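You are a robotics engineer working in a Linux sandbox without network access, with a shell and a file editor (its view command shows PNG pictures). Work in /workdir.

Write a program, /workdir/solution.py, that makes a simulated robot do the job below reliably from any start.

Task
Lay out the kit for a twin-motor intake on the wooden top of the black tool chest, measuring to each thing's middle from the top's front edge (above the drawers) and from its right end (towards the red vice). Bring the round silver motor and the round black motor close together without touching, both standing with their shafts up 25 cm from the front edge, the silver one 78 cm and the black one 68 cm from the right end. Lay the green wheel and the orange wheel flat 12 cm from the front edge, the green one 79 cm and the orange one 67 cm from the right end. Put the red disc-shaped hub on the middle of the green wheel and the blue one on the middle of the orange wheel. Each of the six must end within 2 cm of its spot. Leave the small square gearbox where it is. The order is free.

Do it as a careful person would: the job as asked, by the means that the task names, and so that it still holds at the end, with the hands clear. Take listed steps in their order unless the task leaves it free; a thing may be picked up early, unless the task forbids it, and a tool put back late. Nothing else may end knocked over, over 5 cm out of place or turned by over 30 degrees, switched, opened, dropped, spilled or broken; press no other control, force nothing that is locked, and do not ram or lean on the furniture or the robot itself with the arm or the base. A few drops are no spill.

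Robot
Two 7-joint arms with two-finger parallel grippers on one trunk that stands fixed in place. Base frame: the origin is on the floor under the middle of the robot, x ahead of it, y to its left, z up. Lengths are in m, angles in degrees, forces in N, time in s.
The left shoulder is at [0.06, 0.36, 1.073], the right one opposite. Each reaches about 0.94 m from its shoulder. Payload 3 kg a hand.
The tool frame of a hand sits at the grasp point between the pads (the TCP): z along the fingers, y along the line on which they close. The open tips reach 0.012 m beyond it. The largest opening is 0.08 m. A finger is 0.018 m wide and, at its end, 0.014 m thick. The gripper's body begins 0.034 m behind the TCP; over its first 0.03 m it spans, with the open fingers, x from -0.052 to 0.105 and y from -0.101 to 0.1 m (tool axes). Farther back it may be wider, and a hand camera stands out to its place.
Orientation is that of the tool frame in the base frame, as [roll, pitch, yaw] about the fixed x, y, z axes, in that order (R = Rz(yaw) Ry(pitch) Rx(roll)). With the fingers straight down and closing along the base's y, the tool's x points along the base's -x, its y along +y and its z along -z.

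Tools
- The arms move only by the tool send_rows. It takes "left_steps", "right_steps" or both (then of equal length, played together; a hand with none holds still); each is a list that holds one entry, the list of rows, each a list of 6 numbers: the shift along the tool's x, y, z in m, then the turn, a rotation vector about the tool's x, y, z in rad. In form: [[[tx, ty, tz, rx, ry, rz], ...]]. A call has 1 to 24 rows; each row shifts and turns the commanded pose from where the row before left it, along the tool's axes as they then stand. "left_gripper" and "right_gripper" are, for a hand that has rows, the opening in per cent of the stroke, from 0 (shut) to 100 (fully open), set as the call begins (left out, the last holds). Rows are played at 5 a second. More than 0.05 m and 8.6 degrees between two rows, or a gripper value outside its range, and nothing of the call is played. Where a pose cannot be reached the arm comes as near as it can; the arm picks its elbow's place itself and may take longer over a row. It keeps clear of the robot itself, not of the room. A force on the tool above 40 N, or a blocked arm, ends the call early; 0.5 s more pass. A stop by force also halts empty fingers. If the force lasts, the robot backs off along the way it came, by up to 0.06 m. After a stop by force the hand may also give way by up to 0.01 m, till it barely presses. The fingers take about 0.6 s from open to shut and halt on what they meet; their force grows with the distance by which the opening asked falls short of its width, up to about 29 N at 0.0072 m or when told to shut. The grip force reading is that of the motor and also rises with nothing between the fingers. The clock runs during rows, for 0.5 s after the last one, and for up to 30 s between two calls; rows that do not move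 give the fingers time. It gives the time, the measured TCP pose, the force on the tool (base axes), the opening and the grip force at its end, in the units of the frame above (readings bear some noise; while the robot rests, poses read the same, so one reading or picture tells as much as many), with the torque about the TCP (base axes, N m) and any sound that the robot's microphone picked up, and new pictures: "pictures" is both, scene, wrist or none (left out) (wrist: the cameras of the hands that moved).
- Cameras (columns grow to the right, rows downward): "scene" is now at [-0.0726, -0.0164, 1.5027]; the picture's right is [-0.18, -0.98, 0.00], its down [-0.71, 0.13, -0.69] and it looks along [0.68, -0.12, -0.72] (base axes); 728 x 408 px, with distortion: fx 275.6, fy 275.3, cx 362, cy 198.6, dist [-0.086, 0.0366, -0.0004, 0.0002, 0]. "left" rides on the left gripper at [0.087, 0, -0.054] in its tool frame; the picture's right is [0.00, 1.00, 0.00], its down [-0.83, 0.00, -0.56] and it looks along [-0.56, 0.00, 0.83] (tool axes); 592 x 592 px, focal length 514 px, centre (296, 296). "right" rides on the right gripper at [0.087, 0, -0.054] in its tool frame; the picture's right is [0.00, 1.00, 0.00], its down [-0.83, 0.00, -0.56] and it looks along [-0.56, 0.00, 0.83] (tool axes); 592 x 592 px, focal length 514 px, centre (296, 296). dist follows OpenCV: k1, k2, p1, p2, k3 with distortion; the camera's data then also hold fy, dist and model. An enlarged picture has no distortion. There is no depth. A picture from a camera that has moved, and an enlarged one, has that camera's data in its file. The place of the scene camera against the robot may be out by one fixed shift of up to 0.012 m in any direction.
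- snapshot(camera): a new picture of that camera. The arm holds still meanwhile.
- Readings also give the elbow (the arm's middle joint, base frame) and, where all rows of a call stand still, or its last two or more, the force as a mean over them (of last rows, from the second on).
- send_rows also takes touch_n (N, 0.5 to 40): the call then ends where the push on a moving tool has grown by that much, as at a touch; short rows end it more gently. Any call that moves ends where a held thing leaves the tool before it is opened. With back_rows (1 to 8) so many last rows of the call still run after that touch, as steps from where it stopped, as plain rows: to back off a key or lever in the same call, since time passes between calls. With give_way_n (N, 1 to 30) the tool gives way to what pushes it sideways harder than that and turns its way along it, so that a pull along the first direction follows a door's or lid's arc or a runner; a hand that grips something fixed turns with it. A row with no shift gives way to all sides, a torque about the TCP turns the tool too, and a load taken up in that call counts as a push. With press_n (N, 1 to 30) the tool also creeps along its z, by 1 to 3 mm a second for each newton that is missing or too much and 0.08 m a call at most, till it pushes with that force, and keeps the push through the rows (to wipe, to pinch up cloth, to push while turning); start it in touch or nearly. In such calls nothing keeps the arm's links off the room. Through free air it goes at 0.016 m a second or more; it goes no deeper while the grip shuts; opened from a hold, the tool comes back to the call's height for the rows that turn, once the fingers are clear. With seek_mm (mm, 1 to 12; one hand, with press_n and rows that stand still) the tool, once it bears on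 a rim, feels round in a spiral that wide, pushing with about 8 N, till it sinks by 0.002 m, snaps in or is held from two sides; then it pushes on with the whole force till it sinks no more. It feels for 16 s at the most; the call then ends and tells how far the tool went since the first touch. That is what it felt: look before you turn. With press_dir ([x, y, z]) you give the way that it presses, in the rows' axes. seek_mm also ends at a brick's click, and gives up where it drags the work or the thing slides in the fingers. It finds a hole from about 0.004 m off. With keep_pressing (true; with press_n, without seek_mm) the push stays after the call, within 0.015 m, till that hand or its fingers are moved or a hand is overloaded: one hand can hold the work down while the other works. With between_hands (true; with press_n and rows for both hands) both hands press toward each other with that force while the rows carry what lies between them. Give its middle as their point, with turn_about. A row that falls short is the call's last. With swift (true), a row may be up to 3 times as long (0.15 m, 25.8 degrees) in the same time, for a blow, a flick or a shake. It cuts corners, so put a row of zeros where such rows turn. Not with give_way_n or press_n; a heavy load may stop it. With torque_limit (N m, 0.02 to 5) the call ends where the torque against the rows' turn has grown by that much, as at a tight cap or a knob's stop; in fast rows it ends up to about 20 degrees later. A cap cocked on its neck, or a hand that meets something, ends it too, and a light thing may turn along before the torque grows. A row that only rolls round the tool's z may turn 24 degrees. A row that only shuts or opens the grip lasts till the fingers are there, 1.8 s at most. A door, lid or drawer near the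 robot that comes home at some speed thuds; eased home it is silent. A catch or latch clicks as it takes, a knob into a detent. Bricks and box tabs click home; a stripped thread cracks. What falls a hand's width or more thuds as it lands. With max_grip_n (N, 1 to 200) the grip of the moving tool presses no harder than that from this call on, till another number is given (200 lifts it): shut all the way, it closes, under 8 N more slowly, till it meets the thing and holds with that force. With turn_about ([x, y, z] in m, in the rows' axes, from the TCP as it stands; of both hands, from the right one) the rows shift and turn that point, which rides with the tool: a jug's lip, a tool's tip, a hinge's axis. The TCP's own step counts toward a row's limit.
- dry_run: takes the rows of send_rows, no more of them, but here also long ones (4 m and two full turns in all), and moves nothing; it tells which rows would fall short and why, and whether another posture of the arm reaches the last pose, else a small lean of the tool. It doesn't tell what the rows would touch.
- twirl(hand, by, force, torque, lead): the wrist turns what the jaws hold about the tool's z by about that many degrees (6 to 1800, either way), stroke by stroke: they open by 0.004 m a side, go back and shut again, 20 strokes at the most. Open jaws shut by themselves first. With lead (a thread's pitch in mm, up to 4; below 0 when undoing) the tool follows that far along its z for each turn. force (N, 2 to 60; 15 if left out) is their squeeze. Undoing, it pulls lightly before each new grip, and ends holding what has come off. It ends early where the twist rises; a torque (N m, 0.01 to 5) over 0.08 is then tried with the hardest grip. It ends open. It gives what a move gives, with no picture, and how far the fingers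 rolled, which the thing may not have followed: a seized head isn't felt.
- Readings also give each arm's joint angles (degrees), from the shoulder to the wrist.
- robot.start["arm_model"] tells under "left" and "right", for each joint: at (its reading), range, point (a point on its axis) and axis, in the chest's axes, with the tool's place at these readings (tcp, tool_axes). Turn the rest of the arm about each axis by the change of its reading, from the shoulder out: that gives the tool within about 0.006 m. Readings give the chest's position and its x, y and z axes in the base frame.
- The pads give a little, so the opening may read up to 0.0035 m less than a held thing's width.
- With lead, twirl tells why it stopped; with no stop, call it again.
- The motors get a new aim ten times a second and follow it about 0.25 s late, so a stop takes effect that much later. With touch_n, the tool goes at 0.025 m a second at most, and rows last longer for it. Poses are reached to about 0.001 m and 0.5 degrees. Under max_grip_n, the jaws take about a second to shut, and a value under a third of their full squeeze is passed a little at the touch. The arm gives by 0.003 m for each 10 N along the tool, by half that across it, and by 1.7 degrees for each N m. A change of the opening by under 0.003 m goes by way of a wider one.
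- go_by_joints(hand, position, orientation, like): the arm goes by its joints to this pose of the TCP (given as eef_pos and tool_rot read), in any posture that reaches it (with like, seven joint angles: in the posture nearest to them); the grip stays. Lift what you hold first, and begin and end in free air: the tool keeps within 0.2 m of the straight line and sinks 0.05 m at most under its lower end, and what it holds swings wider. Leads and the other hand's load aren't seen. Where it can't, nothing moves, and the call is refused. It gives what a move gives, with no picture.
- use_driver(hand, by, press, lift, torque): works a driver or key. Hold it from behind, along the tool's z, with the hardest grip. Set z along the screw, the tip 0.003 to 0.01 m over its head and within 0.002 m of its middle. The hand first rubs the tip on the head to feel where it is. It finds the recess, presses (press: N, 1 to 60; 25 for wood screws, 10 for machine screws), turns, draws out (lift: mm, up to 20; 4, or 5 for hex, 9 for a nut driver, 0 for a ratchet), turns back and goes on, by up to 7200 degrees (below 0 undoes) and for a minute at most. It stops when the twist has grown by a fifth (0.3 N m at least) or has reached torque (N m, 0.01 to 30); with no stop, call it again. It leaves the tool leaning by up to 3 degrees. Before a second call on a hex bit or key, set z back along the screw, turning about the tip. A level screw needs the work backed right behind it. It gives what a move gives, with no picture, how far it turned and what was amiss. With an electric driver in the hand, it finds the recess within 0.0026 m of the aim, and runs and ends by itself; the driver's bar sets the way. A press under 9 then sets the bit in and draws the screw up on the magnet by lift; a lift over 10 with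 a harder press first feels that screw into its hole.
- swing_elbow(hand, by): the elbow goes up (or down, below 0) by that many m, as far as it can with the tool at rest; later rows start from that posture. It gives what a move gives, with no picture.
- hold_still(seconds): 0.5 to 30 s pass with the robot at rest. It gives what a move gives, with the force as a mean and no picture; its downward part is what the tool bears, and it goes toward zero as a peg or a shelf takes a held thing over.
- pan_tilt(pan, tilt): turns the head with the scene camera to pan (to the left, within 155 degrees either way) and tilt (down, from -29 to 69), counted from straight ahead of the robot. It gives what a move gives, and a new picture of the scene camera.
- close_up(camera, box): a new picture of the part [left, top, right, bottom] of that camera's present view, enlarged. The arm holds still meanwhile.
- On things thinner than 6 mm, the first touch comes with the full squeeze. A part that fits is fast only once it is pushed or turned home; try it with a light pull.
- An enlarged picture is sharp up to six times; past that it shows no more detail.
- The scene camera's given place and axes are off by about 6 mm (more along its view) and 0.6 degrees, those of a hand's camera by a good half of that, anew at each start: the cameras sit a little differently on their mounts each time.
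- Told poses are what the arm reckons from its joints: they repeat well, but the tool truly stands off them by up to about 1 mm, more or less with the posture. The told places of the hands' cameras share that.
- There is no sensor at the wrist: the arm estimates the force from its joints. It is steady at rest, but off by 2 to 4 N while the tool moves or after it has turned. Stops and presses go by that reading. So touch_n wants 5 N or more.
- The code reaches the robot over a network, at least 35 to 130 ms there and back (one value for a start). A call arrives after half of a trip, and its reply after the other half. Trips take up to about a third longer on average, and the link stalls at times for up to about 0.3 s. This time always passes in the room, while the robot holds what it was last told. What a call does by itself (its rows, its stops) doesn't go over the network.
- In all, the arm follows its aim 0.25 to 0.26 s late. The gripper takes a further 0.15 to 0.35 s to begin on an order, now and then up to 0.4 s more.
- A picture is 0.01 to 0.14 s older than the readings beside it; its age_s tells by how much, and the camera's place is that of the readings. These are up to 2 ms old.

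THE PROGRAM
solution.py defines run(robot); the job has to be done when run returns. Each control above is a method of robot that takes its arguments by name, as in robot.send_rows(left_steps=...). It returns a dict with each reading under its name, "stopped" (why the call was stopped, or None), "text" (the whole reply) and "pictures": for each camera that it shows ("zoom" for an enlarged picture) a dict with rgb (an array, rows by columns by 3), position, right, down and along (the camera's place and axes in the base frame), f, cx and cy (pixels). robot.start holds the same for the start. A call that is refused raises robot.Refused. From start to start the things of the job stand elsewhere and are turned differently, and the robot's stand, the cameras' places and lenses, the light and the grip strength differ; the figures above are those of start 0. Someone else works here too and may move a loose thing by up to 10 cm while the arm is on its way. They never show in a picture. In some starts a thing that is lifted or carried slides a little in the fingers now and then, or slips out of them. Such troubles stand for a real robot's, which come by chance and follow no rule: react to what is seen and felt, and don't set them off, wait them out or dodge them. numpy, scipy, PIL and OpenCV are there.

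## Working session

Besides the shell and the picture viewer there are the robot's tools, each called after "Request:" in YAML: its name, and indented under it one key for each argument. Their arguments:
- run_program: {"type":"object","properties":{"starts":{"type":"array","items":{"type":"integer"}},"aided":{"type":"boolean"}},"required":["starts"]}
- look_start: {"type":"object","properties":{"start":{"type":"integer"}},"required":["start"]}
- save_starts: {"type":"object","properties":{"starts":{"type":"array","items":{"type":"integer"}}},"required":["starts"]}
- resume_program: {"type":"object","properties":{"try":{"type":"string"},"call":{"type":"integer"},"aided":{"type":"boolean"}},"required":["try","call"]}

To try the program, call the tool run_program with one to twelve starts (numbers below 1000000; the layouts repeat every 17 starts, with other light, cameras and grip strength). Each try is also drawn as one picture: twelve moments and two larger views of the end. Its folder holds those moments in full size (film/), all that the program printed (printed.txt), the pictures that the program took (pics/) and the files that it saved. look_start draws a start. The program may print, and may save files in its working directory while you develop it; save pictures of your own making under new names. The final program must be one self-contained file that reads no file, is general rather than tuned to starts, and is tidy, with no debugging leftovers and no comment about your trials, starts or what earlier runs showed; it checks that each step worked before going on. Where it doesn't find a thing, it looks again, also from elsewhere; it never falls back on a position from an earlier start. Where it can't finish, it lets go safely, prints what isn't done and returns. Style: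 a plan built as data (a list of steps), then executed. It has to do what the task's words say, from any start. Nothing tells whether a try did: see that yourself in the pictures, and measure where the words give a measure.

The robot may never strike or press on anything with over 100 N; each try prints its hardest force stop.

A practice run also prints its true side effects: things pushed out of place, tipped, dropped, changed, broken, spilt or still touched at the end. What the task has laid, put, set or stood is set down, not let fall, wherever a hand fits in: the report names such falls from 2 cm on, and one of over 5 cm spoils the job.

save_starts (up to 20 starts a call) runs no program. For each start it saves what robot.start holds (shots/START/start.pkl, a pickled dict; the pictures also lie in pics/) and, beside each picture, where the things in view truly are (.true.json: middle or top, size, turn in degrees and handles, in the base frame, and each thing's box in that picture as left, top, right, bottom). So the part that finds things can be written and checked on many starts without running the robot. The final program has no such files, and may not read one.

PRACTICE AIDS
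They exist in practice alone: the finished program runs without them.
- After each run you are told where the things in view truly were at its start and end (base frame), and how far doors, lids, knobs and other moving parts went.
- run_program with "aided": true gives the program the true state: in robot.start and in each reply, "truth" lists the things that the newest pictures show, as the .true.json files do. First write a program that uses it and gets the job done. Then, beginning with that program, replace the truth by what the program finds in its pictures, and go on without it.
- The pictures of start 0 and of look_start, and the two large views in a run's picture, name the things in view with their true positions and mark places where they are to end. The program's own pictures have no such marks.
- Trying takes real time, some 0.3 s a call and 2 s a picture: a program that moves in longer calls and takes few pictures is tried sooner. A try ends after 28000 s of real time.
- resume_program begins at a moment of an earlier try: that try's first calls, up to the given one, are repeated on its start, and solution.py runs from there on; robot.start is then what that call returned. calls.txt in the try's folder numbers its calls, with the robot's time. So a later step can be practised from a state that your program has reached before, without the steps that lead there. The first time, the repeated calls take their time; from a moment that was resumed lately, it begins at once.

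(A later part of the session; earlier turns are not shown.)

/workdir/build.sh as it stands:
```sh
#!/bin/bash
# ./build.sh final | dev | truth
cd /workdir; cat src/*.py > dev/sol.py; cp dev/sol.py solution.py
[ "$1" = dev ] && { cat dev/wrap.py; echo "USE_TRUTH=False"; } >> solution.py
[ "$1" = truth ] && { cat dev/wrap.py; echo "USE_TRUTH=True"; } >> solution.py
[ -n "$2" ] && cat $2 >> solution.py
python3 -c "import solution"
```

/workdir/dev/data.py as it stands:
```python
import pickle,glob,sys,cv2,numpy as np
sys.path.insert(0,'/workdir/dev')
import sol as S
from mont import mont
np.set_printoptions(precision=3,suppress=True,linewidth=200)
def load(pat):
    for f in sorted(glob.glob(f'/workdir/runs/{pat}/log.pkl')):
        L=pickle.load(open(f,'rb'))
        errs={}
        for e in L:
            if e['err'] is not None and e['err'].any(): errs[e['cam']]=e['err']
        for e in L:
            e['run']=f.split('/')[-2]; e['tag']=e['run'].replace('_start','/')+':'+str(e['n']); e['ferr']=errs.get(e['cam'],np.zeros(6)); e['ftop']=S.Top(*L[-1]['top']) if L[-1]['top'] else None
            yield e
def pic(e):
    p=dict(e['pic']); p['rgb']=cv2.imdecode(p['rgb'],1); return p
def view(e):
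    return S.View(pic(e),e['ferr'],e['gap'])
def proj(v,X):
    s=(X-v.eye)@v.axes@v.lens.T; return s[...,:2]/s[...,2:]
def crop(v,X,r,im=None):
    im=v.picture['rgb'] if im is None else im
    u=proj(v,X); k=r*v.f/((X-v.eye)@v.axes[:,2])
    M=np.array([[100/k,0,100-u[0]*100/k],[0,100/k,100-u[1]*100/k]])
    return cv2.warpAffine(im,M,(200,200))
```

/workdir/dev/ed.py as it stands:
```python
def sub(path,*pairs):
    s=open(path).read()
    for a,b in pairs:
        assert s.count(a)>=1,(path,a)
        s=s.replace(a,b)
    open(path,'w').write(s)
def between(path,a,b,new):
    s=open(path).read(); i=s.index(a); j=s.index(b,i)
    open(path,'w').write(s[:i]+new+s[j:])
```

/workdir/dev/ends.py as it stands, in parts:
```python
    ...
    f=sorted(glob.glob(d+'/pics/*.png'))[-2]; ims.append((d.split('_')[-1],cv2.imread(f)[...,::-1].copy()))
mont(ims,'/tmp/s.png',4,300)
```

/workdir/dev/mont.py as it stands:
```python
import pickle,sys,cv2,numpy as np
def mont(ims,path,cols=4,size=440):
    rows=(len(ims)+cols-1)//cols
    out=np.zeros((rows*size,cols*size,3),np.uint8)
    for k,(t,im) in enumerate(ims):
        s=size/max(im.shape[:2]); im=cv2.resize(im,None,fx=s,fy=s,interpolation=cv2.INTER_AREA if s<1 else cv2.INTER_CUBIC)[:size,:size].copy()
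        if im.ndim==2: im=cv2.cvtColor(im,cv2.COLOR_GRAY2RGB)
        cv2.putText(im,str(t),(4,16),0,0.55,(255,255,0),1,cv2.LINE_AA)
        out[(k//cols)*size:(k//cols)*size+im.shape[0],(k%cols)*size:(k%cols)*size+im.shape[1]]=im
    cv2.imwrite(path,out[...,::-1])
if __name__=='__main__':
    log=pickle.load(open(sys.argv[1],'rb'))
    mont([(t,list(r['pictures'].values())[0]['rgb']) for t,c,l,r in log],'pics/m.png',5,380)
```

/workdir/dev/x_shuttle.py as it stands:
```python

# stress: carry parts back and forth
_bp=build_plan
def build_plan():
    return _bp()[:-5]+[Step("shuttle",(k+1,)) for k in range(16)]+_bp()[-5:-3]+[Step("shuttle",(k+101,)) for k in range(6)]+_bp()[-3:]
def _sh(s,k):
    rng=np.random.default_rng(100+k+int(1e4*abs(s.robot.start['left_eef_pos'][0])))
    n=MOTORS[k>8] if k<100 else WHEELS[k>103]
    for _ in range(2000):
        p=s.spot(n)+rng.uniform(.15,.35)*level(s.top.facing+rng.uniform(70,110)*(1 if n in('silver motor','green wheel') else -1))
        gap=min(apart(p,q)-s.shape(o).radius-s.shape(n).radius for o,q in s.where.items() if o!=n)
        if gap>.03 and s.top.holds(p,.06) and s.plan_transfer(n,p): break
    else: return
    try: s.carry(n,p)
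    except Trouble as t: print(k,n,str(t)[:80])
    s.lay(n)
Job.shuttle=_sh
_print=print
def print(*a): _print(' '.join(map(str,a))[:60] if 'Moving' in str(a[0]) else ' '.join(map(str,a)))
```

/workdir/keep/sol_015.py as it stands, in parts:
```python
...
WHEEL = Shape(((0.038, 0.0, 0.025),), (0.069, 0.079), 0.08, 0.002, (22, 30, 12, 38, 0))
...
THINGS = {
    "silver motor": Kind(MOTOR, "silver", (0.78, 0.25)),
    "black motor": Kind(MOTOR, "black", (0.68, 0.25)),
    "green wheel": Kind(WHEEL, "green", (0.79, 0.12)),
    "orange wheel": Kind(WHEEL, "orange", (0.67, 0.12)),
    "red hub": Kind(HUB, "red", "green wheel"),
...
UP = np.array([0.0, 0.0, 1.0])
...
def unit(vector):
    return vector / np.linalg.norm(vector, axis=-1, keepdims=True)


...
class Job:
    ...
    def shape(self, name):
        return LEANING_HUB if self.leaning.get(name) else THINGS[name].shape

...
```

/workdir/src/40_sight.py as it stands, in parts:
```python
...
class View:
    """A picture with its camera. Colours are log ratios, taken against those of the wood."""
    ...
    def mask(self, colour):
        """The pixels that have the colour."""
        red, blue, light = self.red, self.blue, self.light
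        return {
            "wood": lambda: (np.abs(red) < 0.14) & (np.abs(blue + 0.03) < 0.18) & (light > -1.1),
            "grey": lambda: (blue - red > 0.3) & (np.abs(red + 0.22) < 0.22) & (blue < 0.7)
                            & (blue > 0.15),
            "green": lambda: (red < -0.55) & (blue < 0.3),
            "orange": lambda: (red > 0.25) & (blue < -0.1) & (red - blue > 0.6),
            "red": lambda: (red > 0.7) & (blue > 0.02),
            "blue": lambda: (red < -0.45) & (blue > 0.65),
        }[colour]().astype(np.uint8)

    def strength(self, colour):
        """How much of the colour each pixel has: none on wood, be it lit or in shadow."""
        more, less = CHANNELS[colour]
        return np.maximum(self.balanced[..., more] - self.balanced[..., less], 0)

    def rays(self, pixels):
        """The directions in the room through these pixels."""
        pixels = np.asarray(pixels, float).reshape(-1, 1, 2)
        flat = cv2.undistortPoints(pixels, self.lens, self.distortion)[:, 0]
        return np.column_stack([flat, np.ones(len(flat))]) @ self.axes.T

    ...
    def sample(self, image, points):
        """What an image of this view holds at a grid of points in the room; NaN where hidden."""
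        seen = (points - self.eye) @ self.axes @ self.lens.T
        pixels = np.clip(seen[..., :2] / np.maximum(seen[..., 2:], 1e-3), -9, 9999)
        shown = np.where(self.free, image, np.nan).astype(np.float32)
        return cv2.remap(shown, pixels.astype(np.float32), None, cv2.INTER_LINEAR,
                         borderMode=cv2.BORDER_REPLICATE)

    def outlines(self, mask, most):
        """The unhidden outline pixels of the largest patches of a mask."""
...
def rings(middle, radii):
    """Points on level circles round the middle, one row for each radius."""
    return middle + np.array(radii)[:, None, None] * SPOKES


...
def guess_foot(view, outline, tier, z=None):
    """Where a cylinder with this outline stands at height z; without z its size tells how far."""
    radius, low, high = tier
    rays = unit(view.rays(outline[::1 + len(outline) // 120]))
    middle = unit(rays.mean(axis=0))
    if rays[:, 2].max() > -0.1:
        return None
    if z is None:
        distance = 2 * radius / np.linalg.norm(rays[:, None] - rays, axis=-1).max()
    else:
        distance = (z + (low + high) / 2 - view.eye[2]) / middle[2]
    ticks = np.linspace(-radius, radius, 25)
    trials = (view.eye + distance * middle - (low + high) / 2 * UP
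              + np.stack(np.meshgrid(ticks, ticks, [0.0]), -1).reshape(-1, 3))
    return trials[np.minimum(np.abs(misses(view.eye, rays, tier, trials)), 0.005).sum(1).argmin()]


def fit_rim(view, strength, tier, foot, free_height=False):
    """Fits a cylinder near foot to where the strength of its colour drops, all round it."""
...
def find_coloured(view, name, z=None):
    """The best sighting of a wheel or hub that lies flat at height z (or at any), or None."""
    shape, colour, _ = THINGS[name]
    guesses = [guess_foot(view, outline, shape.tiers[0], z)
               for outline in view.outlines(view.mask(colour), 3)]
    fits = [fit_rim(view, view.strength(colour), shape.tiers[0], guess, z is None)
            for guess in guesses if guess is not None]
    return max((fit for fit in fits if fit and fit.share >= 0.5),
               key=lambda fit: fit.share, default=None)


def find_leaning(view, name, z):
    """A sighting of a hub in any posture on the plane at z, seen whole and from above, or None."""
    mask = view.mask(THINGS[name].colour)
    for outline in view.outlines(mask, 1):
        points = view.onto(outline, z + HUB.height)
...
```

```bash
cd /workdir && cat > dev/val7.py <<'E'
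# detection of coloured parts, old (keep/sol_015) against new (dev/sol)
import sys; sys.path.insert(0,'/workdir/dev'); sys.path.insert(0,'/workdir/keep')
from data import *
import sol_015 as O
from multiprocessing import Pool
def one(run):
    out=[]
    for e in load(run):
        if e['cam']=='scene': continue
        top=e['ftop']; T=e['truth']; p=pic(e); vs=[M.View(p,e['ferr'],e['gap']) for M in (O,S)]
        for n in S.COLOURED:
            if n not in T or T[n][3]>5: continue
            free='calibrate' in e['chain'] or e['cam']=='zoom'
            z=None if free else top.z+(0.025 if T[n][2]>1.01 else 0)
            r=[]
            for M,v in zip((O,S),vs):
                g=M.find_coloured(v,n,z)
                r.append((0,0) if g is None else (round(float(g.share),2),round(float(1000*np.linalg.norm(np.cross(S.unit(g.foot-v.eye),T[n][:3]-v.eye))),1)))
            out.append((e['tag'],n,*r))
    return out
if __name__=='__main__':
    runs=[r.split('/')[-1] for p in sys.argv[1:] for r in sorted(glob.glob('/workdir/runs/'+p))]
    with Pool(2) as p: R=sum(p.map(one,runs,1),[])
    for n in S.COLOURED:
        r=[x for x in R if x[1]==n]
        print(n,'found old/new',[sum(x[k][0]>0 and x[k][1]<20 for x in r) for k in (2,3)],'false',[sum(x[k][1]>=20 for x in r) for k in (2,3)])
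        for x in [x for x in r if abs(x[2][0]-x[3][0])>.08][:14]: print('    ',x[0],x[2:])
E
python3 - <<'E'
import sys; sys.path.insert(0,'dev')
from ed import *
sub('src/40_sight.py',
('''            "orange": lambda: (red > 0.25) & (blue < -0.1) & (red - blue > 0.6),
''','''            "orange": lambda: (red > 0.25) & (blue < -0.1) & (red - blue > 0.6)
                              | (red > 0.2) & (blue < -0.08) & (light > -0.4),
'''),
('''    shape, colour, _ = THINGS[name]
    guesses = [guess_foot(view, outline, shape.tiers[0], z)
               for outline in view.outlines(view.mask(colour), 3)]
    fits = [fit_rim(view, view.strength(colour), shape.tiers[0], guess, z is None)
            for guess in guesses if guess is not None]
    return max((fit for fit in fits if fit and fit.share >= 0.5),
               key=lambda fit: fit.share, default=None)
''','''    shape, colour, _ = THINGS[name]
    tier, mask = shape.tiers[0], view.mask(colour)

    def rim_has_colour(foot):
        rim = view.sample(mask, rings(foot + tier[2] * UP, [shape.radius - 0.003]))
        return np.nansum(rim) > 0.4 * np.isfinite(rim).sum()

    guesses = [guess_foot(view, outline, tier, z) for outline in view.outlines(mask, 3)]
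    fits = [fit_rim(view, view.strength(colour), tier, guess, z is None)
            for guess in guesses if guess is not None]
    return max((fit for fit in fits if fit and fit.share >= 0.5 and rim_has_colour(fit.foot)),
               key=lambda fit: fit.share, default=None)
'''))
E
./build.sh final; python3 dev/val7.py '009*' '010*' '014*' '012_start6' 2>&1 | grep -v Warn;  python3 dev/val6.py '009*' '010*' '014*' 2>&1 | grep -A1 orange
```

```text
green wheel found old/new [803, 803] false [0, 0]
orange wheel found old/new [799, 800] false [1, 0]
     009/29:27 ((1.0, 0.1), (0.62, 2.9))
     009/3:73 ((0, 0), (0.51, 1.2))
     009/59:27 ((1.0, 0.4), (0.6, 3.1))
     009/6:27 ((1.0, 0.4), (0.66, 2.5))
     010/18:27 ((1.0, 1.0), (0.62, 3.7))
     010/59:27 ((1.0, 0.6), (0.6, 3.1))
     014/17:29 ((1.0, 0.5), (0.63, 2.4))
     014/22:31 ((1.0, 0.7), (0.68, 2.0))
     014/44:9 ((0.54, 559.9), (0, 0))
     014/9:34 ((1.0, 0.8), (0.66, 1.9))
     012/6:27 ((1.0, 1.0), (0.63, 2.4))
red hub found old/new [497, 496] false [0, 0]
     010/2:11 ((0.56, 1.2), (0, 0))
blue hub found old/new [493, 493] false [0, 0]
orange wheel true 740 [0.776 0.879 0.985 1.    1.   ] [('010/59:173', 0.78), ('010/59:173', 0.78), ('010/59:173', 0.8), ('009/5:171', 0.86), ('009/5:173', 0.89)]
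   false 37 [('009/59:2', 0.39, 0.33), ('009/63:2', 0.43, 0.13), ('010/59:2', 0.39, 0.1), ('010/59:2', 0.44, 0.07), ('009/59:2', 0.41, 0.06), ('014/44:9', 0.54, 0.0), ('009/29:2', 0.49, 0.0), ('009/31:18', 0.49, 0.0), ('014/14:22', 0.49, 0.0), ('014/33:2', 0.49, 0.0)]
```

```bash
cd /workdir && cat > /tmp/t5.py <<'E'
import sys; sys.path.insert(0,'/workdir/dev'); sys.path.insert(0,'/workdir/keep')
from data import *
import sol_015 as O
ims=[]
for tag in ('009/29:27','010/18:27','014/9:34'):
    run,n=tag.split(':')
    e=[e for e in load(run.replace('/','_start')) if e['n']==int(n)][0]; v=view(e); X=e['truth']['orange wheel'][:3]; vo=O.View(pic(e),e['ferr'],e['gap'])
    ims+=[(tag,crop(v,X,0.08)),('',crop(v,X,0.08,np.dstack([vo.mask('orange')*255,v.mask('orange')*160,0*v.mask('red')])))]
    d=(v.mask('orange')>vo.mask('orange')); print(tag,[np.percentile(a[d],[10,50,90]).round(2) for a in (v.red,v.blue,v.light)])
    print([S.guess_foot(w,w.outlines(w.mask('orange'),1)[0],S.WHEEL.tiers[0]) for w in (vo,v)],X)
mont(ims,'/tmp/s.png',6,200)
E
python3 /tmp/t5.py
```

```text
009/29:27 [array([0.23, 0.28, 0.33]), array([-0.24, -0.18, -0.1 ]), array([-0.39, -0.37, -0.32])]
[array([ 0.726, -0.184,  1.005]), array([ 0.725, -0.184,  1.007])] [ 0.729 -0.183  0.995]
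010/18:27 [array([0.22, 0.28, 0.34]), array([-0.26, -0.2 , -0.13]), array([-0.38, -0.3 , -0.18])]
[array([ 0.663, -0.082,  1.003]), array([ 0.662, -0.082,  1.004])] [ 0.666 -0.081  0.995]
014/9:34 [array([0.24, 0.31, 0.33]), array([-0.26, -0.22, -0.16]), array([-0.31, -0.16, -0.13])]
[array([ 0.689, -0.351,  1.005]), array([ 0.686, -0.349,  1.009])] [ 0.69  -0.349  0.995]
```

View /tmp/s.png

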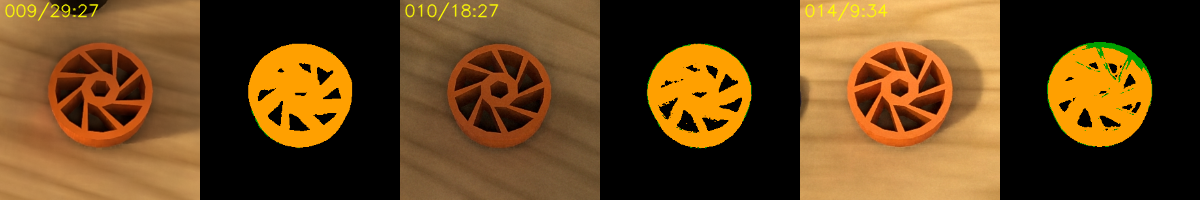

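```bash
cd /workdir && python3 - <<'E'
import sys; sys.path.insert(0,'dev')
from ed import *
sub('src/40_sight.py',
('''        distance = 2 * radius / np.linalg.norm(rays[:, None] - rays, axis=-1).max()
''','''        with_side = 2 * radius * abs(middle[2]) + (high - low) * np.linalg.norm(middle[:2])
        distance = max(2 * radius, with_side) / np.linalg.norm(rays[:, None] - rays, axis=-1).max()
'''))
E
./build.sh final; awk 'length>100{print FILENAME": "FNR": "length}' src/*.py; python3 dev/val7.py '009*' '010*' '014*' '012_start6' 2>&1 | grep -v Warn; cat dev/val2.py | head -40
```

```text
green wheel found old/new [803, 803] false [0, 0]
     009/1:23 ((0.72, 0.4), (0.88, 1.1))
     010/18:23 ((0.62, 0.6), (0.9, 0.4))
orange wheel found old/new [799, 800] false [1, 0]
     009/1:7 ((0.6, 0.4), (1.0, 1.8))
     009/3:73 ((0, 0), (0.51, 1.2))
     010/7:27 ((0.67, 2.2), (1.0, 0.5))
     014/44:9 ((0.54, 559.9), (0, 0))
red hub found old/new [497, 496] false [0, 0]
     010/2:11 ((0.56, 1.2), (0, 0))
blue hub found old/new [493, 493] false [0, 0]
import sys; sys.path.insert(0,'/workdir/dev')
from data import *
from multiprocessing import Pool
def one(run):
    E=list(load(run)); out=[run]
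    for e in E:
        if e['cam']=='zoom':
            v=S.View(pic(e)); 
            for n in S.COLOURED:
                g=S.find_coloured(v,n)
                if g: out.append(f"z{e['n']} {n[:3]} {g.share:.2f} {np.round((g.foot-e['truth'][n][:3])*1000).astype(int)}")
        if e['cam']=='scene':
            v=S.View(pic(e)); mid=e['truth']['green wheel'][:3]
            ed=S.find_edge(v,0.995,S.heading_of(v.eye-mid),60,0.008)
            out.append(f"edge {ed and (len(ed[0]),round(ed[1]%360-180-e['ftop'].facing,1),round(e['ftop'].measure(ed[0].mean(0))[1]*1000))}")
    for cam in ('left','right'):
        C=[e for e in E if e['cam']==cam and 'calibrate' in e['chain']][-6:]
        best=None
        for n in S.COLOURED:
            ss=[(v,S.find_coloured(v,n)) for v in [S.View(pic(e),np.zeros(6),e['gap']) for e in C]]
            ss=[s for s in ss if s[1]]
            if len(ss)>=5:
                er,foot,mis=S.fit_camera(ss,S.THINGS[n].shape)
                out.append(f"\n    {cam} {n} {len(ss)} minshare {min(s[1].share for s in ss):.2f} z0 {ss[0][1].foot[2]:.3f} foot {np.round((foot-C[-1]['truth'][n][:3])*1000,1)} mis {mis*1000:.2f}")
    return ' | '.join(out)
if __name__=='__main__':
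    runs=[r.split('/')[-1] for p in sys.argv[1:] for r in sorted(glob.glob('/workdir/runs/'+p))]
    with Pool(2) as p: print('\n'.join(p.map(one,runs)))
```

```bash
cd /workdir && cp solution.py keep/sol_017.py; python3 - <<'E'
import glob,re,numpy as np
for f in sorted(glob.glob('runs/014*/trace.txt')):
    last=''
    for l in open(f):
        if 'saw' in l:
            for n,v,s in re.findall(r'([a-z ]+) (\[[^]]*\]) ([\d.]+)',l):
                v=np.array(eval(v))
                if np.linalg.norm(v)>9: print(f[5:16],last,n,v,s)
        else: last=l[:40].strip()
E
./build.sh dev dev/x_shuttle.py
```

```text
(no output)
```

Request:
run_program:
  starts: [34,118,13]
  aided: true

```text
start 34: the program ran to its end; ended at 1608 s after 840 calls; force stops 0; side effects: none; picture: runs/017_start34/film.png
truly, at the start (base frame, m): motor middle [0.85, 0.169, 1.042], turned 0.0 degrees; tool chest top top [0.85, 0.02, 0.995], turned -90.0 degrees; motor middle [0.836, -0.199, 1.042], turned -79.0 degrees; intake wheel middle [0.749, 0.156, 1.007], turned 132.0 degrees; intake wheel middle [0.752, -0.388, 1.007], turned 49.0 degrees; wheel hub middle [0.632, 0.254, 1.004], turned -84.0 degrees; wheel hub middle [0.595, -0.394, 1.004], turned 46.0 degrees
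truly, at the end (base frame, m): motor middle [0.79, 0.061, 1.042], turned -106.0 degrees; tool chest top top [0.85, 0.02, 0.995], turned -90.0 degrees; motor middle [0.793, -0.038, 1.042], turned 7.0 degrees; intake wheel middle [0.66, 0.072, 1.007], turned 135.0 degrees; intake wheel middle [0.662, -0.049, 1.007], turned 86.0 degrees; wheel hub middle [0.66, 0.073, 1.029], turned -100.0 degrees; wheel hub middle [0.662, -0.048, 1.029], turned 71.0 degrees
truly, parts that move: drill bits drawer slides from 0 (shut) to 408 (open) mm: 0 at the start, 0 to 0 on the way, 0 at the end; screwdrivers drawer slides from 0 (shut) to 408 (open) mm: 0 at the start, 0 to 0 on the way, 0 at the end; wrenches drawer slides from 0 (shut) to 408 (open) mm: 0 at the start, 0 to 0 on the way, 0 at the end
  cal [-1.   0.8 -5.2] [ 0.04 -0.17 -0.09] [0.7491 0.1572 0.9963] misfit 0.20
  cal [1.8 1.2 1.4] [ 0.31  0.04 -0.01] [ 0.7523 -0.3879  0.9958] misfit 0.13
  top [ 0.5425 -0.7192  0.996 ] 0.08
Moving the silver motor: the silver motor slipped from the f
Moving the black motor: the right hand didn't get there (sto
15 black motor the right hand didn't get there (stopped in row 16 (right hand): the held thing 
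Moving the blue hub: the right hand didn't get there (stoppe
Done: the silver motor lies 3 mm from its spot
Done: the black motor lies 3 mm from its spot
Done: the green wheel lies 2 mm from its spot
Done: the orange wheel lies 1 mm from its spot
Done: the red hub lies 1 mm from its spot
Done: the blue hub lies 1 mm from its spot
  cpu 59 s, 136 pictures

start 118: the program ran to its end; ended at 1523 s after 810 calls; force stops 0; side effects: none; picture: runs/017_start118/film.png
truly, at the start (base frame, m): motor middle [0.822, 0.302, 1.042], turned 33.0 degrees; tool chest top top [0.85, 0.02, 0.995], turned -90.0 degrees; motor middle [0.842, -0.197, 1.042], turned 42.0 degrees; intake wheel middle [0.705, 0.303, 1.007], turned -78.0 degrees; intake wheel middle [0.663, -0.195, 1.007], turned -125.0 degrees; wheel hub middle [0.618, 0.397, 1.004], turned -97.0 degrees; wheel hub middle [0.674, -0.409, 1.004], turned 16.0 degrees
truly, at the end (base frame, m): motor middle [0.791, 0.063, 1.042], turned -61.0 degrees; tool chest top top [0.85, 0.02, 0.995], turned -90.0 degrees; motor middle [0.793, -0.038, 1.042], turned 80.0 degrees; intake wheel middle [0.66, 0.072, 1.007], turned -87.0 degrees; intake wheel middle [0.66, -0.048, 1.007], turned -122.0 degrees; wheel hub middle [0.659, 0.074, 1.029], turned -127.0 degrees; wheel hub middle [0.661, -0.047, 1.029], turned 47.0 degrees
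truly, parts that move: drill bits drawer slides from 0 (shut) to 408 (open) mm: 0 at the start, 0 to 0 on the way, 0 at the end; wrenches drawer slides from 0 (shut) to 408 (open) mm: 0 at the start, 0 to 0 on the way, 0 at the end; screwdrivers drawer slides from 0 (shut) to 408 (open) mm: 0 at the start, 0 to 0 on the way, 0 at the end
  cal [ 1.4 -1.1 -6.5] [-0.03 -0.13 -0.11] [0.7057 0.3034 0.9957] misfit 0.17
  cal [-1.4  1.1 -3.4] [ 0.01  0.45 -0.09] [ 0.6633 -0.1948  0.9956] misfit 0.22
  top [ 0.5413 -0.7183  0.9957] 0.08
7 silver motor the left hand didn't get there (stopped in row 24 (left hand): the held thing le
12 black motor the right hand didn't get there (stopped in row 19 (right hand): the held thing 
Done: the silver motor lies 1 mm from its spot
Done: the black motor lies 3 mm from its spot
Done: the green wheel lies 1 mm from its spot
Done: the orange wheel lies 1 mm from its spot
Done: the red hub lies 2 mm from its spot
Done: the blue hub lies 1 mm from its spot
  cpu 47 s, 137 pictures

start 13: the program ran to its end; ended at 1685 s after 889 calls; force stops 0; side effects: none; picture: runs/017_start13/film.png
truly, at the start (base frame, m): motor middle [0.848, 0.17, 1.042], turned -16.0 degrees; tool chest top top [0.9, 0.07, 0.995], turned -90.0 degrees; motor middle [0.859, -0.15, 1.042], turned 0.0 degrees; intake wheel middle [0.721, 0.39, 1.007], turned -79.0 degrees; intake wheel middle [0.733, -0.127, 1.007], turned 48.0 degrees; wheel hub middle [0.684, 0.489, 1.004], turned 55.0 degrees; wheel hub middle [0.734, -0.345, 1.004], turned -19.0 degrees
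truly, at the end (base frame, m): motor middle [0.841, 0.111, 1.042], turned -91.0 degrees; tool chest top top [0.9, 0.07, 0.995], turned -90.0 degrees; motor middle [0.841, 0.012, 1.042], turned 42.0 degrees; intake wheel middle [0.71, 0.12, 1.007], turned -126.0 degrees; intake wheel middle [0.71, 0.001, 1.007], turned 58.0 degrees; wheel hub middle [0.709, 0.12, 1.029], turned 23.0 degrees; wheel hub middle [0.712, 0.002, 1.029], turned 12.0 degrees
truly, parts that move: drill bits drawer slides from 0 (shut) to 408 (open) mm: 0 at the start, 0 to 0 on the way, 0 at the end; screwdrivers drawer slides from 0 (shut) to 408 (open) mm: 0 at the start, 0 to 0 on the way, 0 at the end; wrenches drawer slides from 0 (shut) to 408 (open) mm: 0 at the start, 0 to 0 on the way, 0 at the end
  cal [ 0.2 -6.2 -5.4] [0.19 0.   0.1 ] [0.7218 0.3908 0.9963] misfit 0.23
  cal [ 1.3  1.3 -7.6] [ 0.2   0.56 -0.07] [ 0.7329 -0.1274  0.9953] misfit 0.18
  top [ 0.5908 -0.6694  0.9958] 0.03
4 silver motor no hand can take the silver motor there
Moving the silver motor: the left hand didn't get there (sto
11 black motor the black motor slipped from the fingers
Moving the black motor: the right hand didn't get there (sto
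Done: the silver motor lies 2 mm from its spot
Done: the black motor lies 2 mm from its spot
Done: the green wheel lies 0 mm from its spot
Done: the orange wheel lies 0 mm from its spot
Done: the red hub lies 1 mm from its spot
Done: the blue hub lies 2 mm from its spot
  cpu 54 s, 146 pictures
```

```bash
cd /workdir; grep -c "out of reach" runs/017*/trace.txt; python3 - <<'E'
import glob,re,numpy as np
for f in sorted(glob.glob('runs/017*/trace.txt')):
    last=''
    for l in open(f):
        if 'saw' in l:
            for n,v,s in re.findall(r'([a-z ]+) (\[[^]]*\]) ([\d.]+)',l):
                v=np.array(eval(v))
                if np.linalg.norm(v)>9: print(f[5:17],last,n,v,s)
        elif 'TRUE' in l:
            a,b=[np.array(eval(x)) for x in re.findall(r'\[[^]]*\]',l)]
            if 'approach' in last and np.linalg.norm((a-b)[:2])>.02: print(f[5:17],last,l.strip())
        else: last=l[:40].strip()
E
./build.sh dev dev/x_scr.py
```

```text
runs/017_start118/trace.txt:0
runs/017_start13/trace.txt:0
runs/017_start34/trace.txt:0
017_start13/ 185 move<swing<travel<approach<carry<_sh TRUE silver motor [0.84, 0.111, 0.995, 0.0] -> [0.884, 0.066, 0.995, 0.0]
```

Request:
run_program:
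  starts: [6,27,59,43]
  aided: true

```text
start 6: the program ran to its end; ended at 1012 s after 515 calls; force stops 1, the hardest at 40 N; side effects: none; picture: runs/018_start6/film.png
truly, at the start (base frame, m): motor middle [0.801, 0.338, 1.042], turned -90.0 degrees; tool chest top top [0.85, 0.07, 0.995], turned -90.0 degrees; motor middle [0.805, -0.18, 1.042], turned -96.0 degrees; intake wheel middle [0.66, 0.229, 1.007], turned -10.0 degrees; intake wheel middle [0.657, -0.182, 1.007], turned -75.0 degrees; wheel hub middle [0.658, 0.414, 1.004], turned 133.0 degrees; wheel hub middle [0.691, -0.354, 1.004], turned -168.0 degrees
truly, at the end (base frame, m): motor middle [0.795, 0.11, 1.042], turned -123.0 degrees; tool chest top top [0.85, 0.07, 0.995], turned -90.0 degrees; motor middle [0.792, 0.011, 1.042], turned -103.0 degrees; intake wheel middle [0.663, 0.121, 1.007], turned -19.0 degrees; intake wheel middle [0.662, 0.001, 1.007], turned -60.0 degrees; wheel hub middle [0.664, 0.119, 1.029], turned 91.0 degrees; wheel hub middle [0.662, 0.002, 1.029], turned -132.0 degrees
truly, parts that move: drill bits drawer slides from 0 (shut) to 408 (open) mm: 0 at the start, 0 to 0 on the way, 0 at the end; wrenches drawer slides from 0 (shut) to 408 (open) mm: 0 at the start, 0 to 0 on the way, 0 at the end; screwdrivers drawer slides from 0 (shut) to 408 (open) mm: 0 at the start, 0 to 0 on the way, 0 at the end
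  cal [ 4.9 -0.4 -1.6] [0.01 0.04 0.15] [0.659  0.2301 0.9961] misfit 0.21
  cal [-0.3 -2.5  2.4] [ 0.21 -0.06  0.47] [ 0.6571 -0.1816  0.9956] misfit 0.17
  top [ 0.5419 -0.6687  0.9958] -0.0
drop blue hub dir 96 dist 0.054 tilt 36 call 193
      37 calls [2, 0, 1, 0, 2, 1] tilt 0
drop red hub dir 80 dist 0.057 tilt 32 call 244
      33 calls [2, 0, 1, 0, 2, 1] tilt 0
 scr silver motor [0.59 0.39] gap 0.111 reach 0.920 call 279
Step 'scr' failed: the right hand didn't get there (stopped in row 15 (right hand): the held thing left the tool; the commanded pose is now the measured one)
 scr red hub [0.57 0.14] gap 0.036 reach 0.678 call 292
Step 'scr' failed: the right hand didn't get there (stopped in row 9 (right hand): the held thing left the tool; the commanded pose is now the measured one)
 scr green wheel [0.58 0.24] gap 0.036 reach 0.766 call 313
Step 'scr' failed: the green wheel isn't where it was seen
Moving the red hub: the left hand didn't get there (stopped in row 12 (left hand): the held thing left the tool; the commanded pose is now the measured one); looking again
Moving the red hub: the left hand didn't get there (stopped in row 4 (left hand): the held thing left the tool; the commanded pose is now the measured one); looking again
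Done: the silver motor lies 2 mm from its spot
Done: the black motor lies 2 mm from its spot
Done: the green wheel lies 0 mm from its spot
Done: the orange wheel lies 2 mm from its spot
Done: the red hub lies 1 mm from its spot
Done: the blue hub lies 1 mm from its spot
  cpu 1687 s, 118 pictures

start 27: the program ran to its end; ended at 1064 s after 535 calls; force stops 0; side effects: none; picture: runs/018_start27/film.png
truly, at the start (base frame, m): motor middle [0.838, -0.316, 1.042], turned -57.0 degrees; tool chest top top [0.651, -0.552, 0.995], turned -135.0 degrees; motor middle [0.477, -0.684, 1.042], turned 87.0 degrees; intake wheel middle [0.683, -0.287, 1.007], turned -111.0 degrees; intake wheel middle [0.315, -0.633, 1.007], turned -32.0 degrees; wheel hub middle [0.651, -0.173, 1.004], turned 107.0 degrees; wheel hub middle [0.356, -0.521, 1.004], turned -130.0 degrees
truly, at the end (base frame, m): motor middle [0.639, -0.483, 1.042], turned -83.0 degrees; tool chest top top [0.651, -0.552, 0.995], turned -135.0 degrees; motor middle [0.568, -0.553, 1.042], turned 115.0 degrees; intake wheel middle [0.554, -0.382, 1.007], turned 129.0 degrees; intake wheel middle [0.469, -0.468, 1.007], turned 13.0 degrees; wheel hub middle [0.554, -0.382, 1.029], turned 68.0 degrees; wheel hub middle [0.469, -0.467, 1.029], turned -102.0 degrees
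truly, parts that move: drill bits drawer slides from 0 (shut) to 408 (open) mm: 0 at the start, 0 to 0 on the way, 0 at the end; wrenches drawer slides from 0 (shut) to 408 (open) mm: 0 at the start, 0 to 0 on the way, 0 at the end; screwdrivers drawer slides from 0 (shut) to 408 (open) mm: 0 at the start, 0 to 0 on the way, 0 at the end
  cal [ 0.5 -2.4 -6.8] [-0.16  0.14  0.13] [ 0.6833 -0.286   0.9954] misfit 0.14
  cal [0.3 4.  4.2] [-0.04  0.15  0.22] [ 0.3151 -0.633   0.9953] misfit 0.16
  top [-0.0901 -0.8565  0.9953] -45.02
drop blue hub dir 109 dist 0.051 tilt 39 call 167
      33 calls [0, 0, 1, 0, 1, 1] tilt 0
drop red hub dir 127 dist 0.050 tilt 41 call 214
Moving the red hub: the fingers didn't close on the red hub; looking again
      32 calls [0, 0, 6, 0, 1, 1] tilt 0
 scr silver motor [1.14 0.37] gap 0.249 reach 0.914 call 248
      28 calls [2, 0, 6, 0, 1, 1] tilt 0
 scr red hub [0.36 0.21] gap 0.251 reach 0.462 call 293
 scr green wheel [0.58 0.16] gap 0.025 reach 0.419 call 312
 scr silver motor [0.44 0.15] gap 0.038 reach 0.396 call 331
      70 calls [1, 0, 1, 0, 2, 1] tilt 0
 scr red hub [0.36 0.09] gap 0.241 reach 0.348 call 418
 scr green wheel [0.89 0.22] gap 0.047 reach 0.632 call 437
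 scr black motor [0.88 0.3 ] gap 0.016 reach 0.689 call 454
      61 calls [1, 0, 1, 0, 0, 1] tilt 0
Done: the silver motor lies 1 mm from its spot
Done: the black motor lies 1 mm from its spot
Done: the green wheel lies 0 mm from its spot
Done: the orange wheel lies 0 mm from its spot
Done: the red hub lies 1 mm from its spot
Done: the blue hub lies 1 mm from its spot
  cpu 144 s, 120 pictures

start 59: the program ran to its end; ended at 1114 s after 578 calls; force stops 0; side effects: none; picture: runs/018_start59/film.png
truly, at the start (base frame, m): motor middle [0.835, 0.14, 1.042], turned 92.0 degrees; tool chest top top [0.85, 0.02, 0.995], turned -90.0 degrees; motor middle [0.853, -0.192, 1.042], turned -174.0 degrees; intake wheel middle [0.781, 0.277, 1.007], turned -143.0 degrees; intake wheel middle [0.742, -0.315, 1.007], turned -122.0 degrees; wheel hub middle [0.659, 0.36, 1.004], turned 57.0 degrees; wheel hub middle [0.608, -0.33, 1.004], turned -31.0 degrees
truly, at the end (base frame, m): motor middle [0.792, 0.063, 1.042], turned 87.0 degrees; tool chest top top [0.85, 0.02, 0.995], turned -90.0 degrees; motor middle [0.791, -0.039, 1.042], turned -139.0 degrees; intake wheel middle [0.662, 0.071, 1.007], turned -162.0 degrees; intake wheel middle [0.661, -0.048, 1.007], turned -39.0 degrees; wheel hub middle [0.662, 0.07, 1.029], turned 26.0 degrees; wheel hub middle [0.66, -0.048, 1.029], turned 2.0 degrees
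truly, parts that move: drill bits drawer slides from 0 (shut) to 408 (open) mm: 0 at the start, 0 to 0 on the way, 0 at the end; screwdrivers drawer slides from 0 (shut) to 408 (open) mm: 0 at the start, 0 to 0 on the way, 0 at the end; wrenches drawer slides from 0 (shut) to 408 (open) mm: 0 at the start, 0 to 0 on the way, 0 at the end
  cal [ 0.1 -0.9  4.2] [0.13 0.21 0.19] [0.7804 0.2751 0.9952] misfit 0.36
  cal [-0.4  3.7 -1.4] [0.31 0.21 0.46] [ 0.7413 -0.3156  0.9959] misfit 0.35
  top [ 0.5412 -0.718   0.9956] -0.06
drop blue hub dir 59 dist 0.060 tilt 29 call 177
      50 calls [1, 122, 0, 1, 1, 1] tilt 0
drop red hub dir 127 dist 0.052 tilt 37 call 242
      36 calls [1, 122, 0, 1, 0, 1] tilt 0
 scr black motor [0.64 0.39] gap 0.078 reach 0.914 call 281
      20 calls [1, 1, 0, 1, 0, 1] tilt 0
 scr blue hub [0.35 0.11] gap 0.252 reach 0.595 call 317
 scr orange wheel [0.39 0.2 ] gap 0.029 reach 0.686 call 336
 scr black motor [0.72 0.05] gap 0.028 reach 0.637 call 353
      75 calls [1, 1, 0, 1, 0, 1] tilt 0
 scr blue hub [1.07 0.24] gap 0.234 reach 0.723 call 447
 scr orange wheel [1.05 0.14] gap 0.035 reach 0.621 call 469
 scr silver motor [0.81 0.23] gap 0.048 reach 0.766 call 488
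      69 calls [1, 1, 0, 0, 0, 1] tilt 0
Done: the silver motor lies 3 mm from its spot
Done: the black motor lies 4 mm from its spot
Done: the green wheel lies 3 mm from its spot
Done: the orange wheel lies 2 mm from its spot
Done: the red hub lies 1 mm from its spot
Done: the blue hub lies 1 mm from its spot
  cpu 88 s, 122 pictures

start 43: the program ran to its end; ended at 1074 s after 558 calls; force stops 0; side effects: none; picture: runs/018_start43/film.png
truly, at the start (base frame, m): motor middle [0.846, 0.25, 1.042], turned 128.0 degrees; tool chest top top [0.9, 0.02, 0.995], turned -90.0 degrees; motor middle [0.853, -0.226, 1.042], turned 82.0 degrees; intake wheel middle [0.72, 0.173, 1.007], turned 59.0 degrees; intake wheel middle [0.69, -0.349, 1.007], turned -116.0 degrees; wheel hub middle [0.699, 0.415, 1.004], turned -139.0 degrees; wheel hub middle [0.686, -0.242, 1.004], turned -52.0 degrees
truly, at the end (base frame, m): motor middle [0.843, 0.059, 1.042], turned 108.0 degrees; tool chest top top [0.9, 0.02, 0.995], turned -90.0 degrees; motor middle [0.84, -0.04, 1.042], turned 95.0 degrees; intake wheel middle [0.711, 0.071, 1.007], turned 38.0 degrees; intake wheel middle [0.713, -0.049, 1.007], turned -91.0 degrees; wheel hub middle [0.712, 0.072, 1.029], turned 177.0 degrees; wheel hub middle [0.714, -0.049, 1.029], turned -33.0 degrees
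truly, parts that move: drill bits drawer slides from 0 (shut) to 408 (open) mm: 0 at the start, 0 to 0 on the way, 0 at the end; wrenches drawer slides from 0 (shut) to 408 (open) mm: 0 at the start, 0 to 0 on the way, 0 at the end; screwdrivers drawer slides from 0 (shut) to 408 (open) mm: 0 at the start, 0 to 0 on the way, 0 at the end
  cal [-2.2  0.6  0.9] [0.1  0.16 0.23] [0.719  0.1745 0.9954] misfit 0.15
  cal [ 1.8  0.1 -6.2] [ 0.3  -0.21 -0.14] [ 0.6899 -0.3498  0.9956] misfit 0.21
  top [ 0.5899 -0.7194  0.9955] -0.1
drop blue hub dir 56 dist 0.058 tilt 32 call 182
      50 calls [1, 122, 2, 1, 1, 1] tilt 0
drop red hub dir 128 dist 0.057 tilt 32 call 247
      34 calls [1, 122, 2, 1, 1, 1] tilt 0
 scr silver motor [1.1  0.39] gap 0.218 reach 0.923 call 283
Step 'scr' failed: the left hand didn't get there (stopped in row 11 (left hand): the held thing left the tool; the commanded pose is now the measured one)
 scr red hub [1.13 0.13] gap 0.224 reach 0.664 call 295
 scr green wheel [0.7  0.24] gap 0.043 reach 0.840 call 314
 scr black motor [0.8  0.27] gap 0.042 reach 0.843 call 332
Moving the black motor: the right hand didn't get there (stopped in row 8 (right hand): the held thing left the tool; the commanded pose is now the measured one); looking again
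      142 calls [1, 1, 0, 1, 1, 1] tilt 0
 scr red hub [1.04 0.28] gap 0.171 reach 0.811 call 492
Step 'scr' failed: the left hand didn't get there (stopped in row 10 (left hand): the held thing left the tool; the commanded pose is now the measured one)
Done: the silver motor lies 1 mm from its spot
Done: the black motor lies 3 mm from its spot
Done: the green wheel lies 2 mm from its spot
Done: the orange wheel lies 2 mm from its spot
Done: the red hub lies 2 mm from its spot
Done: the blue hub lies 0 mm from its spot
  cpu 65 s, 119 pictures
```

```bash
cd /workdir; python3 - <<'E'
import re
L=open('runs/018_start6/trace.txt').read().splitlines()
t0=0
for i,l in enumerate(L):
    m=re.search(r' t([\d.]+) ',l)
    if m:
        t=float(m.group(1))
        if t-t0>11: print('LONG',round(t-t0),l[:150])
        t0=t
E
awk '$1>=286 && $1<=345 && $1 ~ /^[0-9]+$/ {p=1} $1 ~ /^[0-9]+$/ && $1>330 {p=0} p' runs/018_start6/trace.txt | sed -E 's/q\[[^]]*\]//; s/<(travel|carry)[a-z_<]*//' | cut -c1-175 | grep -v "fold_to\|^[0-9]* rise\|set_fingers"; grep -n "above 40\|40 N\|blocked" runs/018_start6/trace.txt runs/018_start6/calls.txt | cut -c1-250
```

```text
LONG 16 288 move<carry<_scr r t548.4 [0.7921, 0.1119, 1.152] [-179.5, -60.1, -15.6] F[-1.0, -0.6, 0.0] g0.0 20.5 q[25, 52, 31, 47, -84, 64, -98] stopped in ro
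LONG 31 312 move<swing<travel<look_at<locate<_scr l t632.0 [0.6234, 0.1376, 1.2016] [179.7, -34.2, -21.3] F[0.1, 1.9, 0.5] g0.08 0.1 q[3, -9, 17, 122, 5, 32, 
286 feel_towards<grip r t531.1 [0.7923, 0.1102, 1.047] [-179.4, -60.0, -15.7] F[0.0, 0.3, -1.2] g0.08 0.0   
288 move r t548.4 [0.7921, 0.1119, 1.152] [-179.5, -60.1, -15.6] F[-1.0, -0.6, 0.0] g0.0 20.5  stopped in row 15 (right hand): the held thing left the tool; the comm 
      TRUE silver motor [0.794, 0.11, 0.995, 0.0] -> [0.81, 0.152, 0.995, 0.0]
291 move<swing l t558.5 [0.6237, 0.1383, 1.202] [179.7, -34.2, -21.5] F[0.2, 0.1, -0.5] g0.08 0.0   
292 view<look_at<locate<_scr snapshot
      saw green wheel [-0.5, 0.4, 0.8] 1.00; orange wheel [-1.6, 0.0, 0.8] 1.00; red hub [-1.2, 0.7, 0.8] 1.00; blue hub [-1.4, -1.0, 0.8] 1.00
294 move<swing r t566.9 [0.679, 0.0591, 1.1472] [179.9, -15.2, 33.7] F[-0.4, -1.4, 0.0] g0.0 21.1   
295 move<swing r t568.3 [0.6671, 0.1212, 1.1379] [-179.8, -14.1, 38.4] F[0.6, -0.8, -0.3] g0.0 20.4   
297 move<approach r t573.3 [0.6642, 0.1215, 1.0709] [179.8, -13.9, 38.5] F[-0.8, -0.7, 0.2] g0.08 0.1   
298 view<approach snapshot
      saw green wheel [0.6, 0.1, 0.8] 1.00; red hub [-0.3, 0.1, 0.8] 1.00
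300 feel_towards<grip r t576.9 [0.6644, 0.1211, 1.0406] [-179.8, -14.1, 38.4] F[-0.5, 0.4, 0.3] g0.0499 0.1   
302 move r t582.8 [0.6648, 0.1206, 1.0556] [179.9, -14.0, 38.8] F[-0.2, 0.2, 0.0] g0.0269 25.8   
      TRUE red hub [0.665, 0.121, 1.02, 0.0] -> [0.665, 0.121, 1.035, 0.0]
303 move r t585.1 [0.7084, 0.0183, 1.0554] [179.9, -14.0, 38.3] F[0.5, -1.1, 0.0] g0.0 19.1  stopped in row 9 (right hand): the held thing left the tool; the comma 
      TRUE red hub [0.665, 0.121, 1.035, 0.0] -> [0.69, 0.067, 0.992, 30.0]
308 move<swing l t598.7 [0.6709, 0.038, 1.2028] [-179.9, -34.1, -27.8] F[0.6, 0.5, -0.4] g0.08 0.0   
309 view<look_at<locate<_scr snapshot
      saw orange wheel [-1.7, 0.9, 0.8] 1.00; red hub [-2.3, 4.7, 3.8] 1.00; blue hub [-1.8, 0.5, 0.8] 1.00; black motor [-1.4, 1.3, 0.8] 0.99
310 move<swing l t600.6 [0.6494, 0.0897, 1.2021] [-179.9, -34.3, -25.0] F[0.3, 1.5, -0.9] g0.08 0.2   
311 view<look_at<locate<_scr snapshot
      saw green wheel [-0.7, 1.0, 0.8] 0.86; orange wheel [-1.8, 0.7, 0.8] 1.00; red hub [-2.7, 5.3, 3.8] 1.00; blue hub [-1.7, 0.1, 0.8] 1.00
312 move<swing l t632.0 [0.6234, 0.1376, 1.2016] [179.7, -34.2, -21.3] F[0.1, 1.9, 0.5] g0.08 0.1   
313 view<look_at<locate<_scr snapshot
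      saw green wheel [-0.7, 0.7, 0.8] 0.88; orange wheel [-1.8, 0.3, 0.8] 1.00; red hub [-1.7, 4.6, 3.8] 1.00; blue hub [-1.5, -0.8, 0.8] 1.00
315 move<swing r t640.5 [0.6763, 0.0591, 1.1452] [-180.0, -29.9, -33.3] F[0.8, 0.2, -0.1] g0.0 19.0   
316 move<swing r t641.8 [0.6644, 0.1216, 1.136] [179.8, -30.0, -33.5] F[0.8, 1.1, -0.2] g0.0 18.3   
318 move<approach r t647.6 [0.6629, 0.1209, 1.0534] [179.9, -30.0, -33.1] F[-1.0, -0.1, -0.9] g0.08 0.0   
319 view<approach snapshot
      saw red hub [-2.1, 4.9, 3.8] 1.00
323 move<swing l t659.2 [0.6248, 0.1368, 1.2038] [179.9, -34.4, -21.3] F[-0.2, 0.5, -1.5] g0.08 0.1   
324 view<look_at<locate<approach snapshot
      saw green wheel [-0.5, 0.6, 0.8] 0.88; orange wheel [-1.6, 0.2, 0.8] 1.00; red hub [-2.0, 5.1, 3.8] 1.00; blue hub [-1.4, -1.0, 0.8] 1.00
326 move<swing r t667.7 [0.6746, 0.0608, 1.1468] [-179.8, -29.8, -33.0] F[-0.3, -1.5, -0.3] g0.08 0.0   
327 move<swing r t669.1 [0.6621, 0.1223, 1.1373] [179.9, -30.0, -33.4] F[-0.3, -1.1, -0.3] g0.08 0.0   
328 move<approach r t673.4 [0.6628, 0.1215, 1.0541] [-179.6, -29.8, -33.6] F[-0.2, 0.8, 1.1] g0.08 0.1   
329 view<approach snapshot
      saw red hub [-1.8, 4.4, 3.8] 1.00
```

```bash
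cd /workdir && grep -n "stopped" runs/018_start6/trace.txt | grep -v "feel_towards<let_go\|left the tool" | cut -c1-260; grep -v "send_rows$\|snapshot$\|go_by_joints$" runs/018_start6/calls.txt | cut -c1-160 | awk '{k=$4 $5 $6 $7; if(c[k]++<2) print}' | head; python3 - <<'E'
import re,numpy as np
for l in open('/workdir/runs/018_start6/trace.txt'):
    m=re.search(r'F(\[[^]]*\])',l)
    if m and np.linalg.norm(eval(m.group(1)))>14: print(l[:230].rstrip())
E
```

```text
545:414 set_fingers<let_go<carry<lay l t846.2 [0.6632, 0.2912, 1.008] [-179.9, 0.3, 125.2] F[0.9, 0.4, 1.2] g0.0659 0.1 q[-4, 13, 12, 110, -3, 55, -46] stopped in row 1 (left hand): the force on the tool passed its limit a 
1 1.1 s pan_tilt
2 1.2 s close_up
3 1.3 s close_up
```

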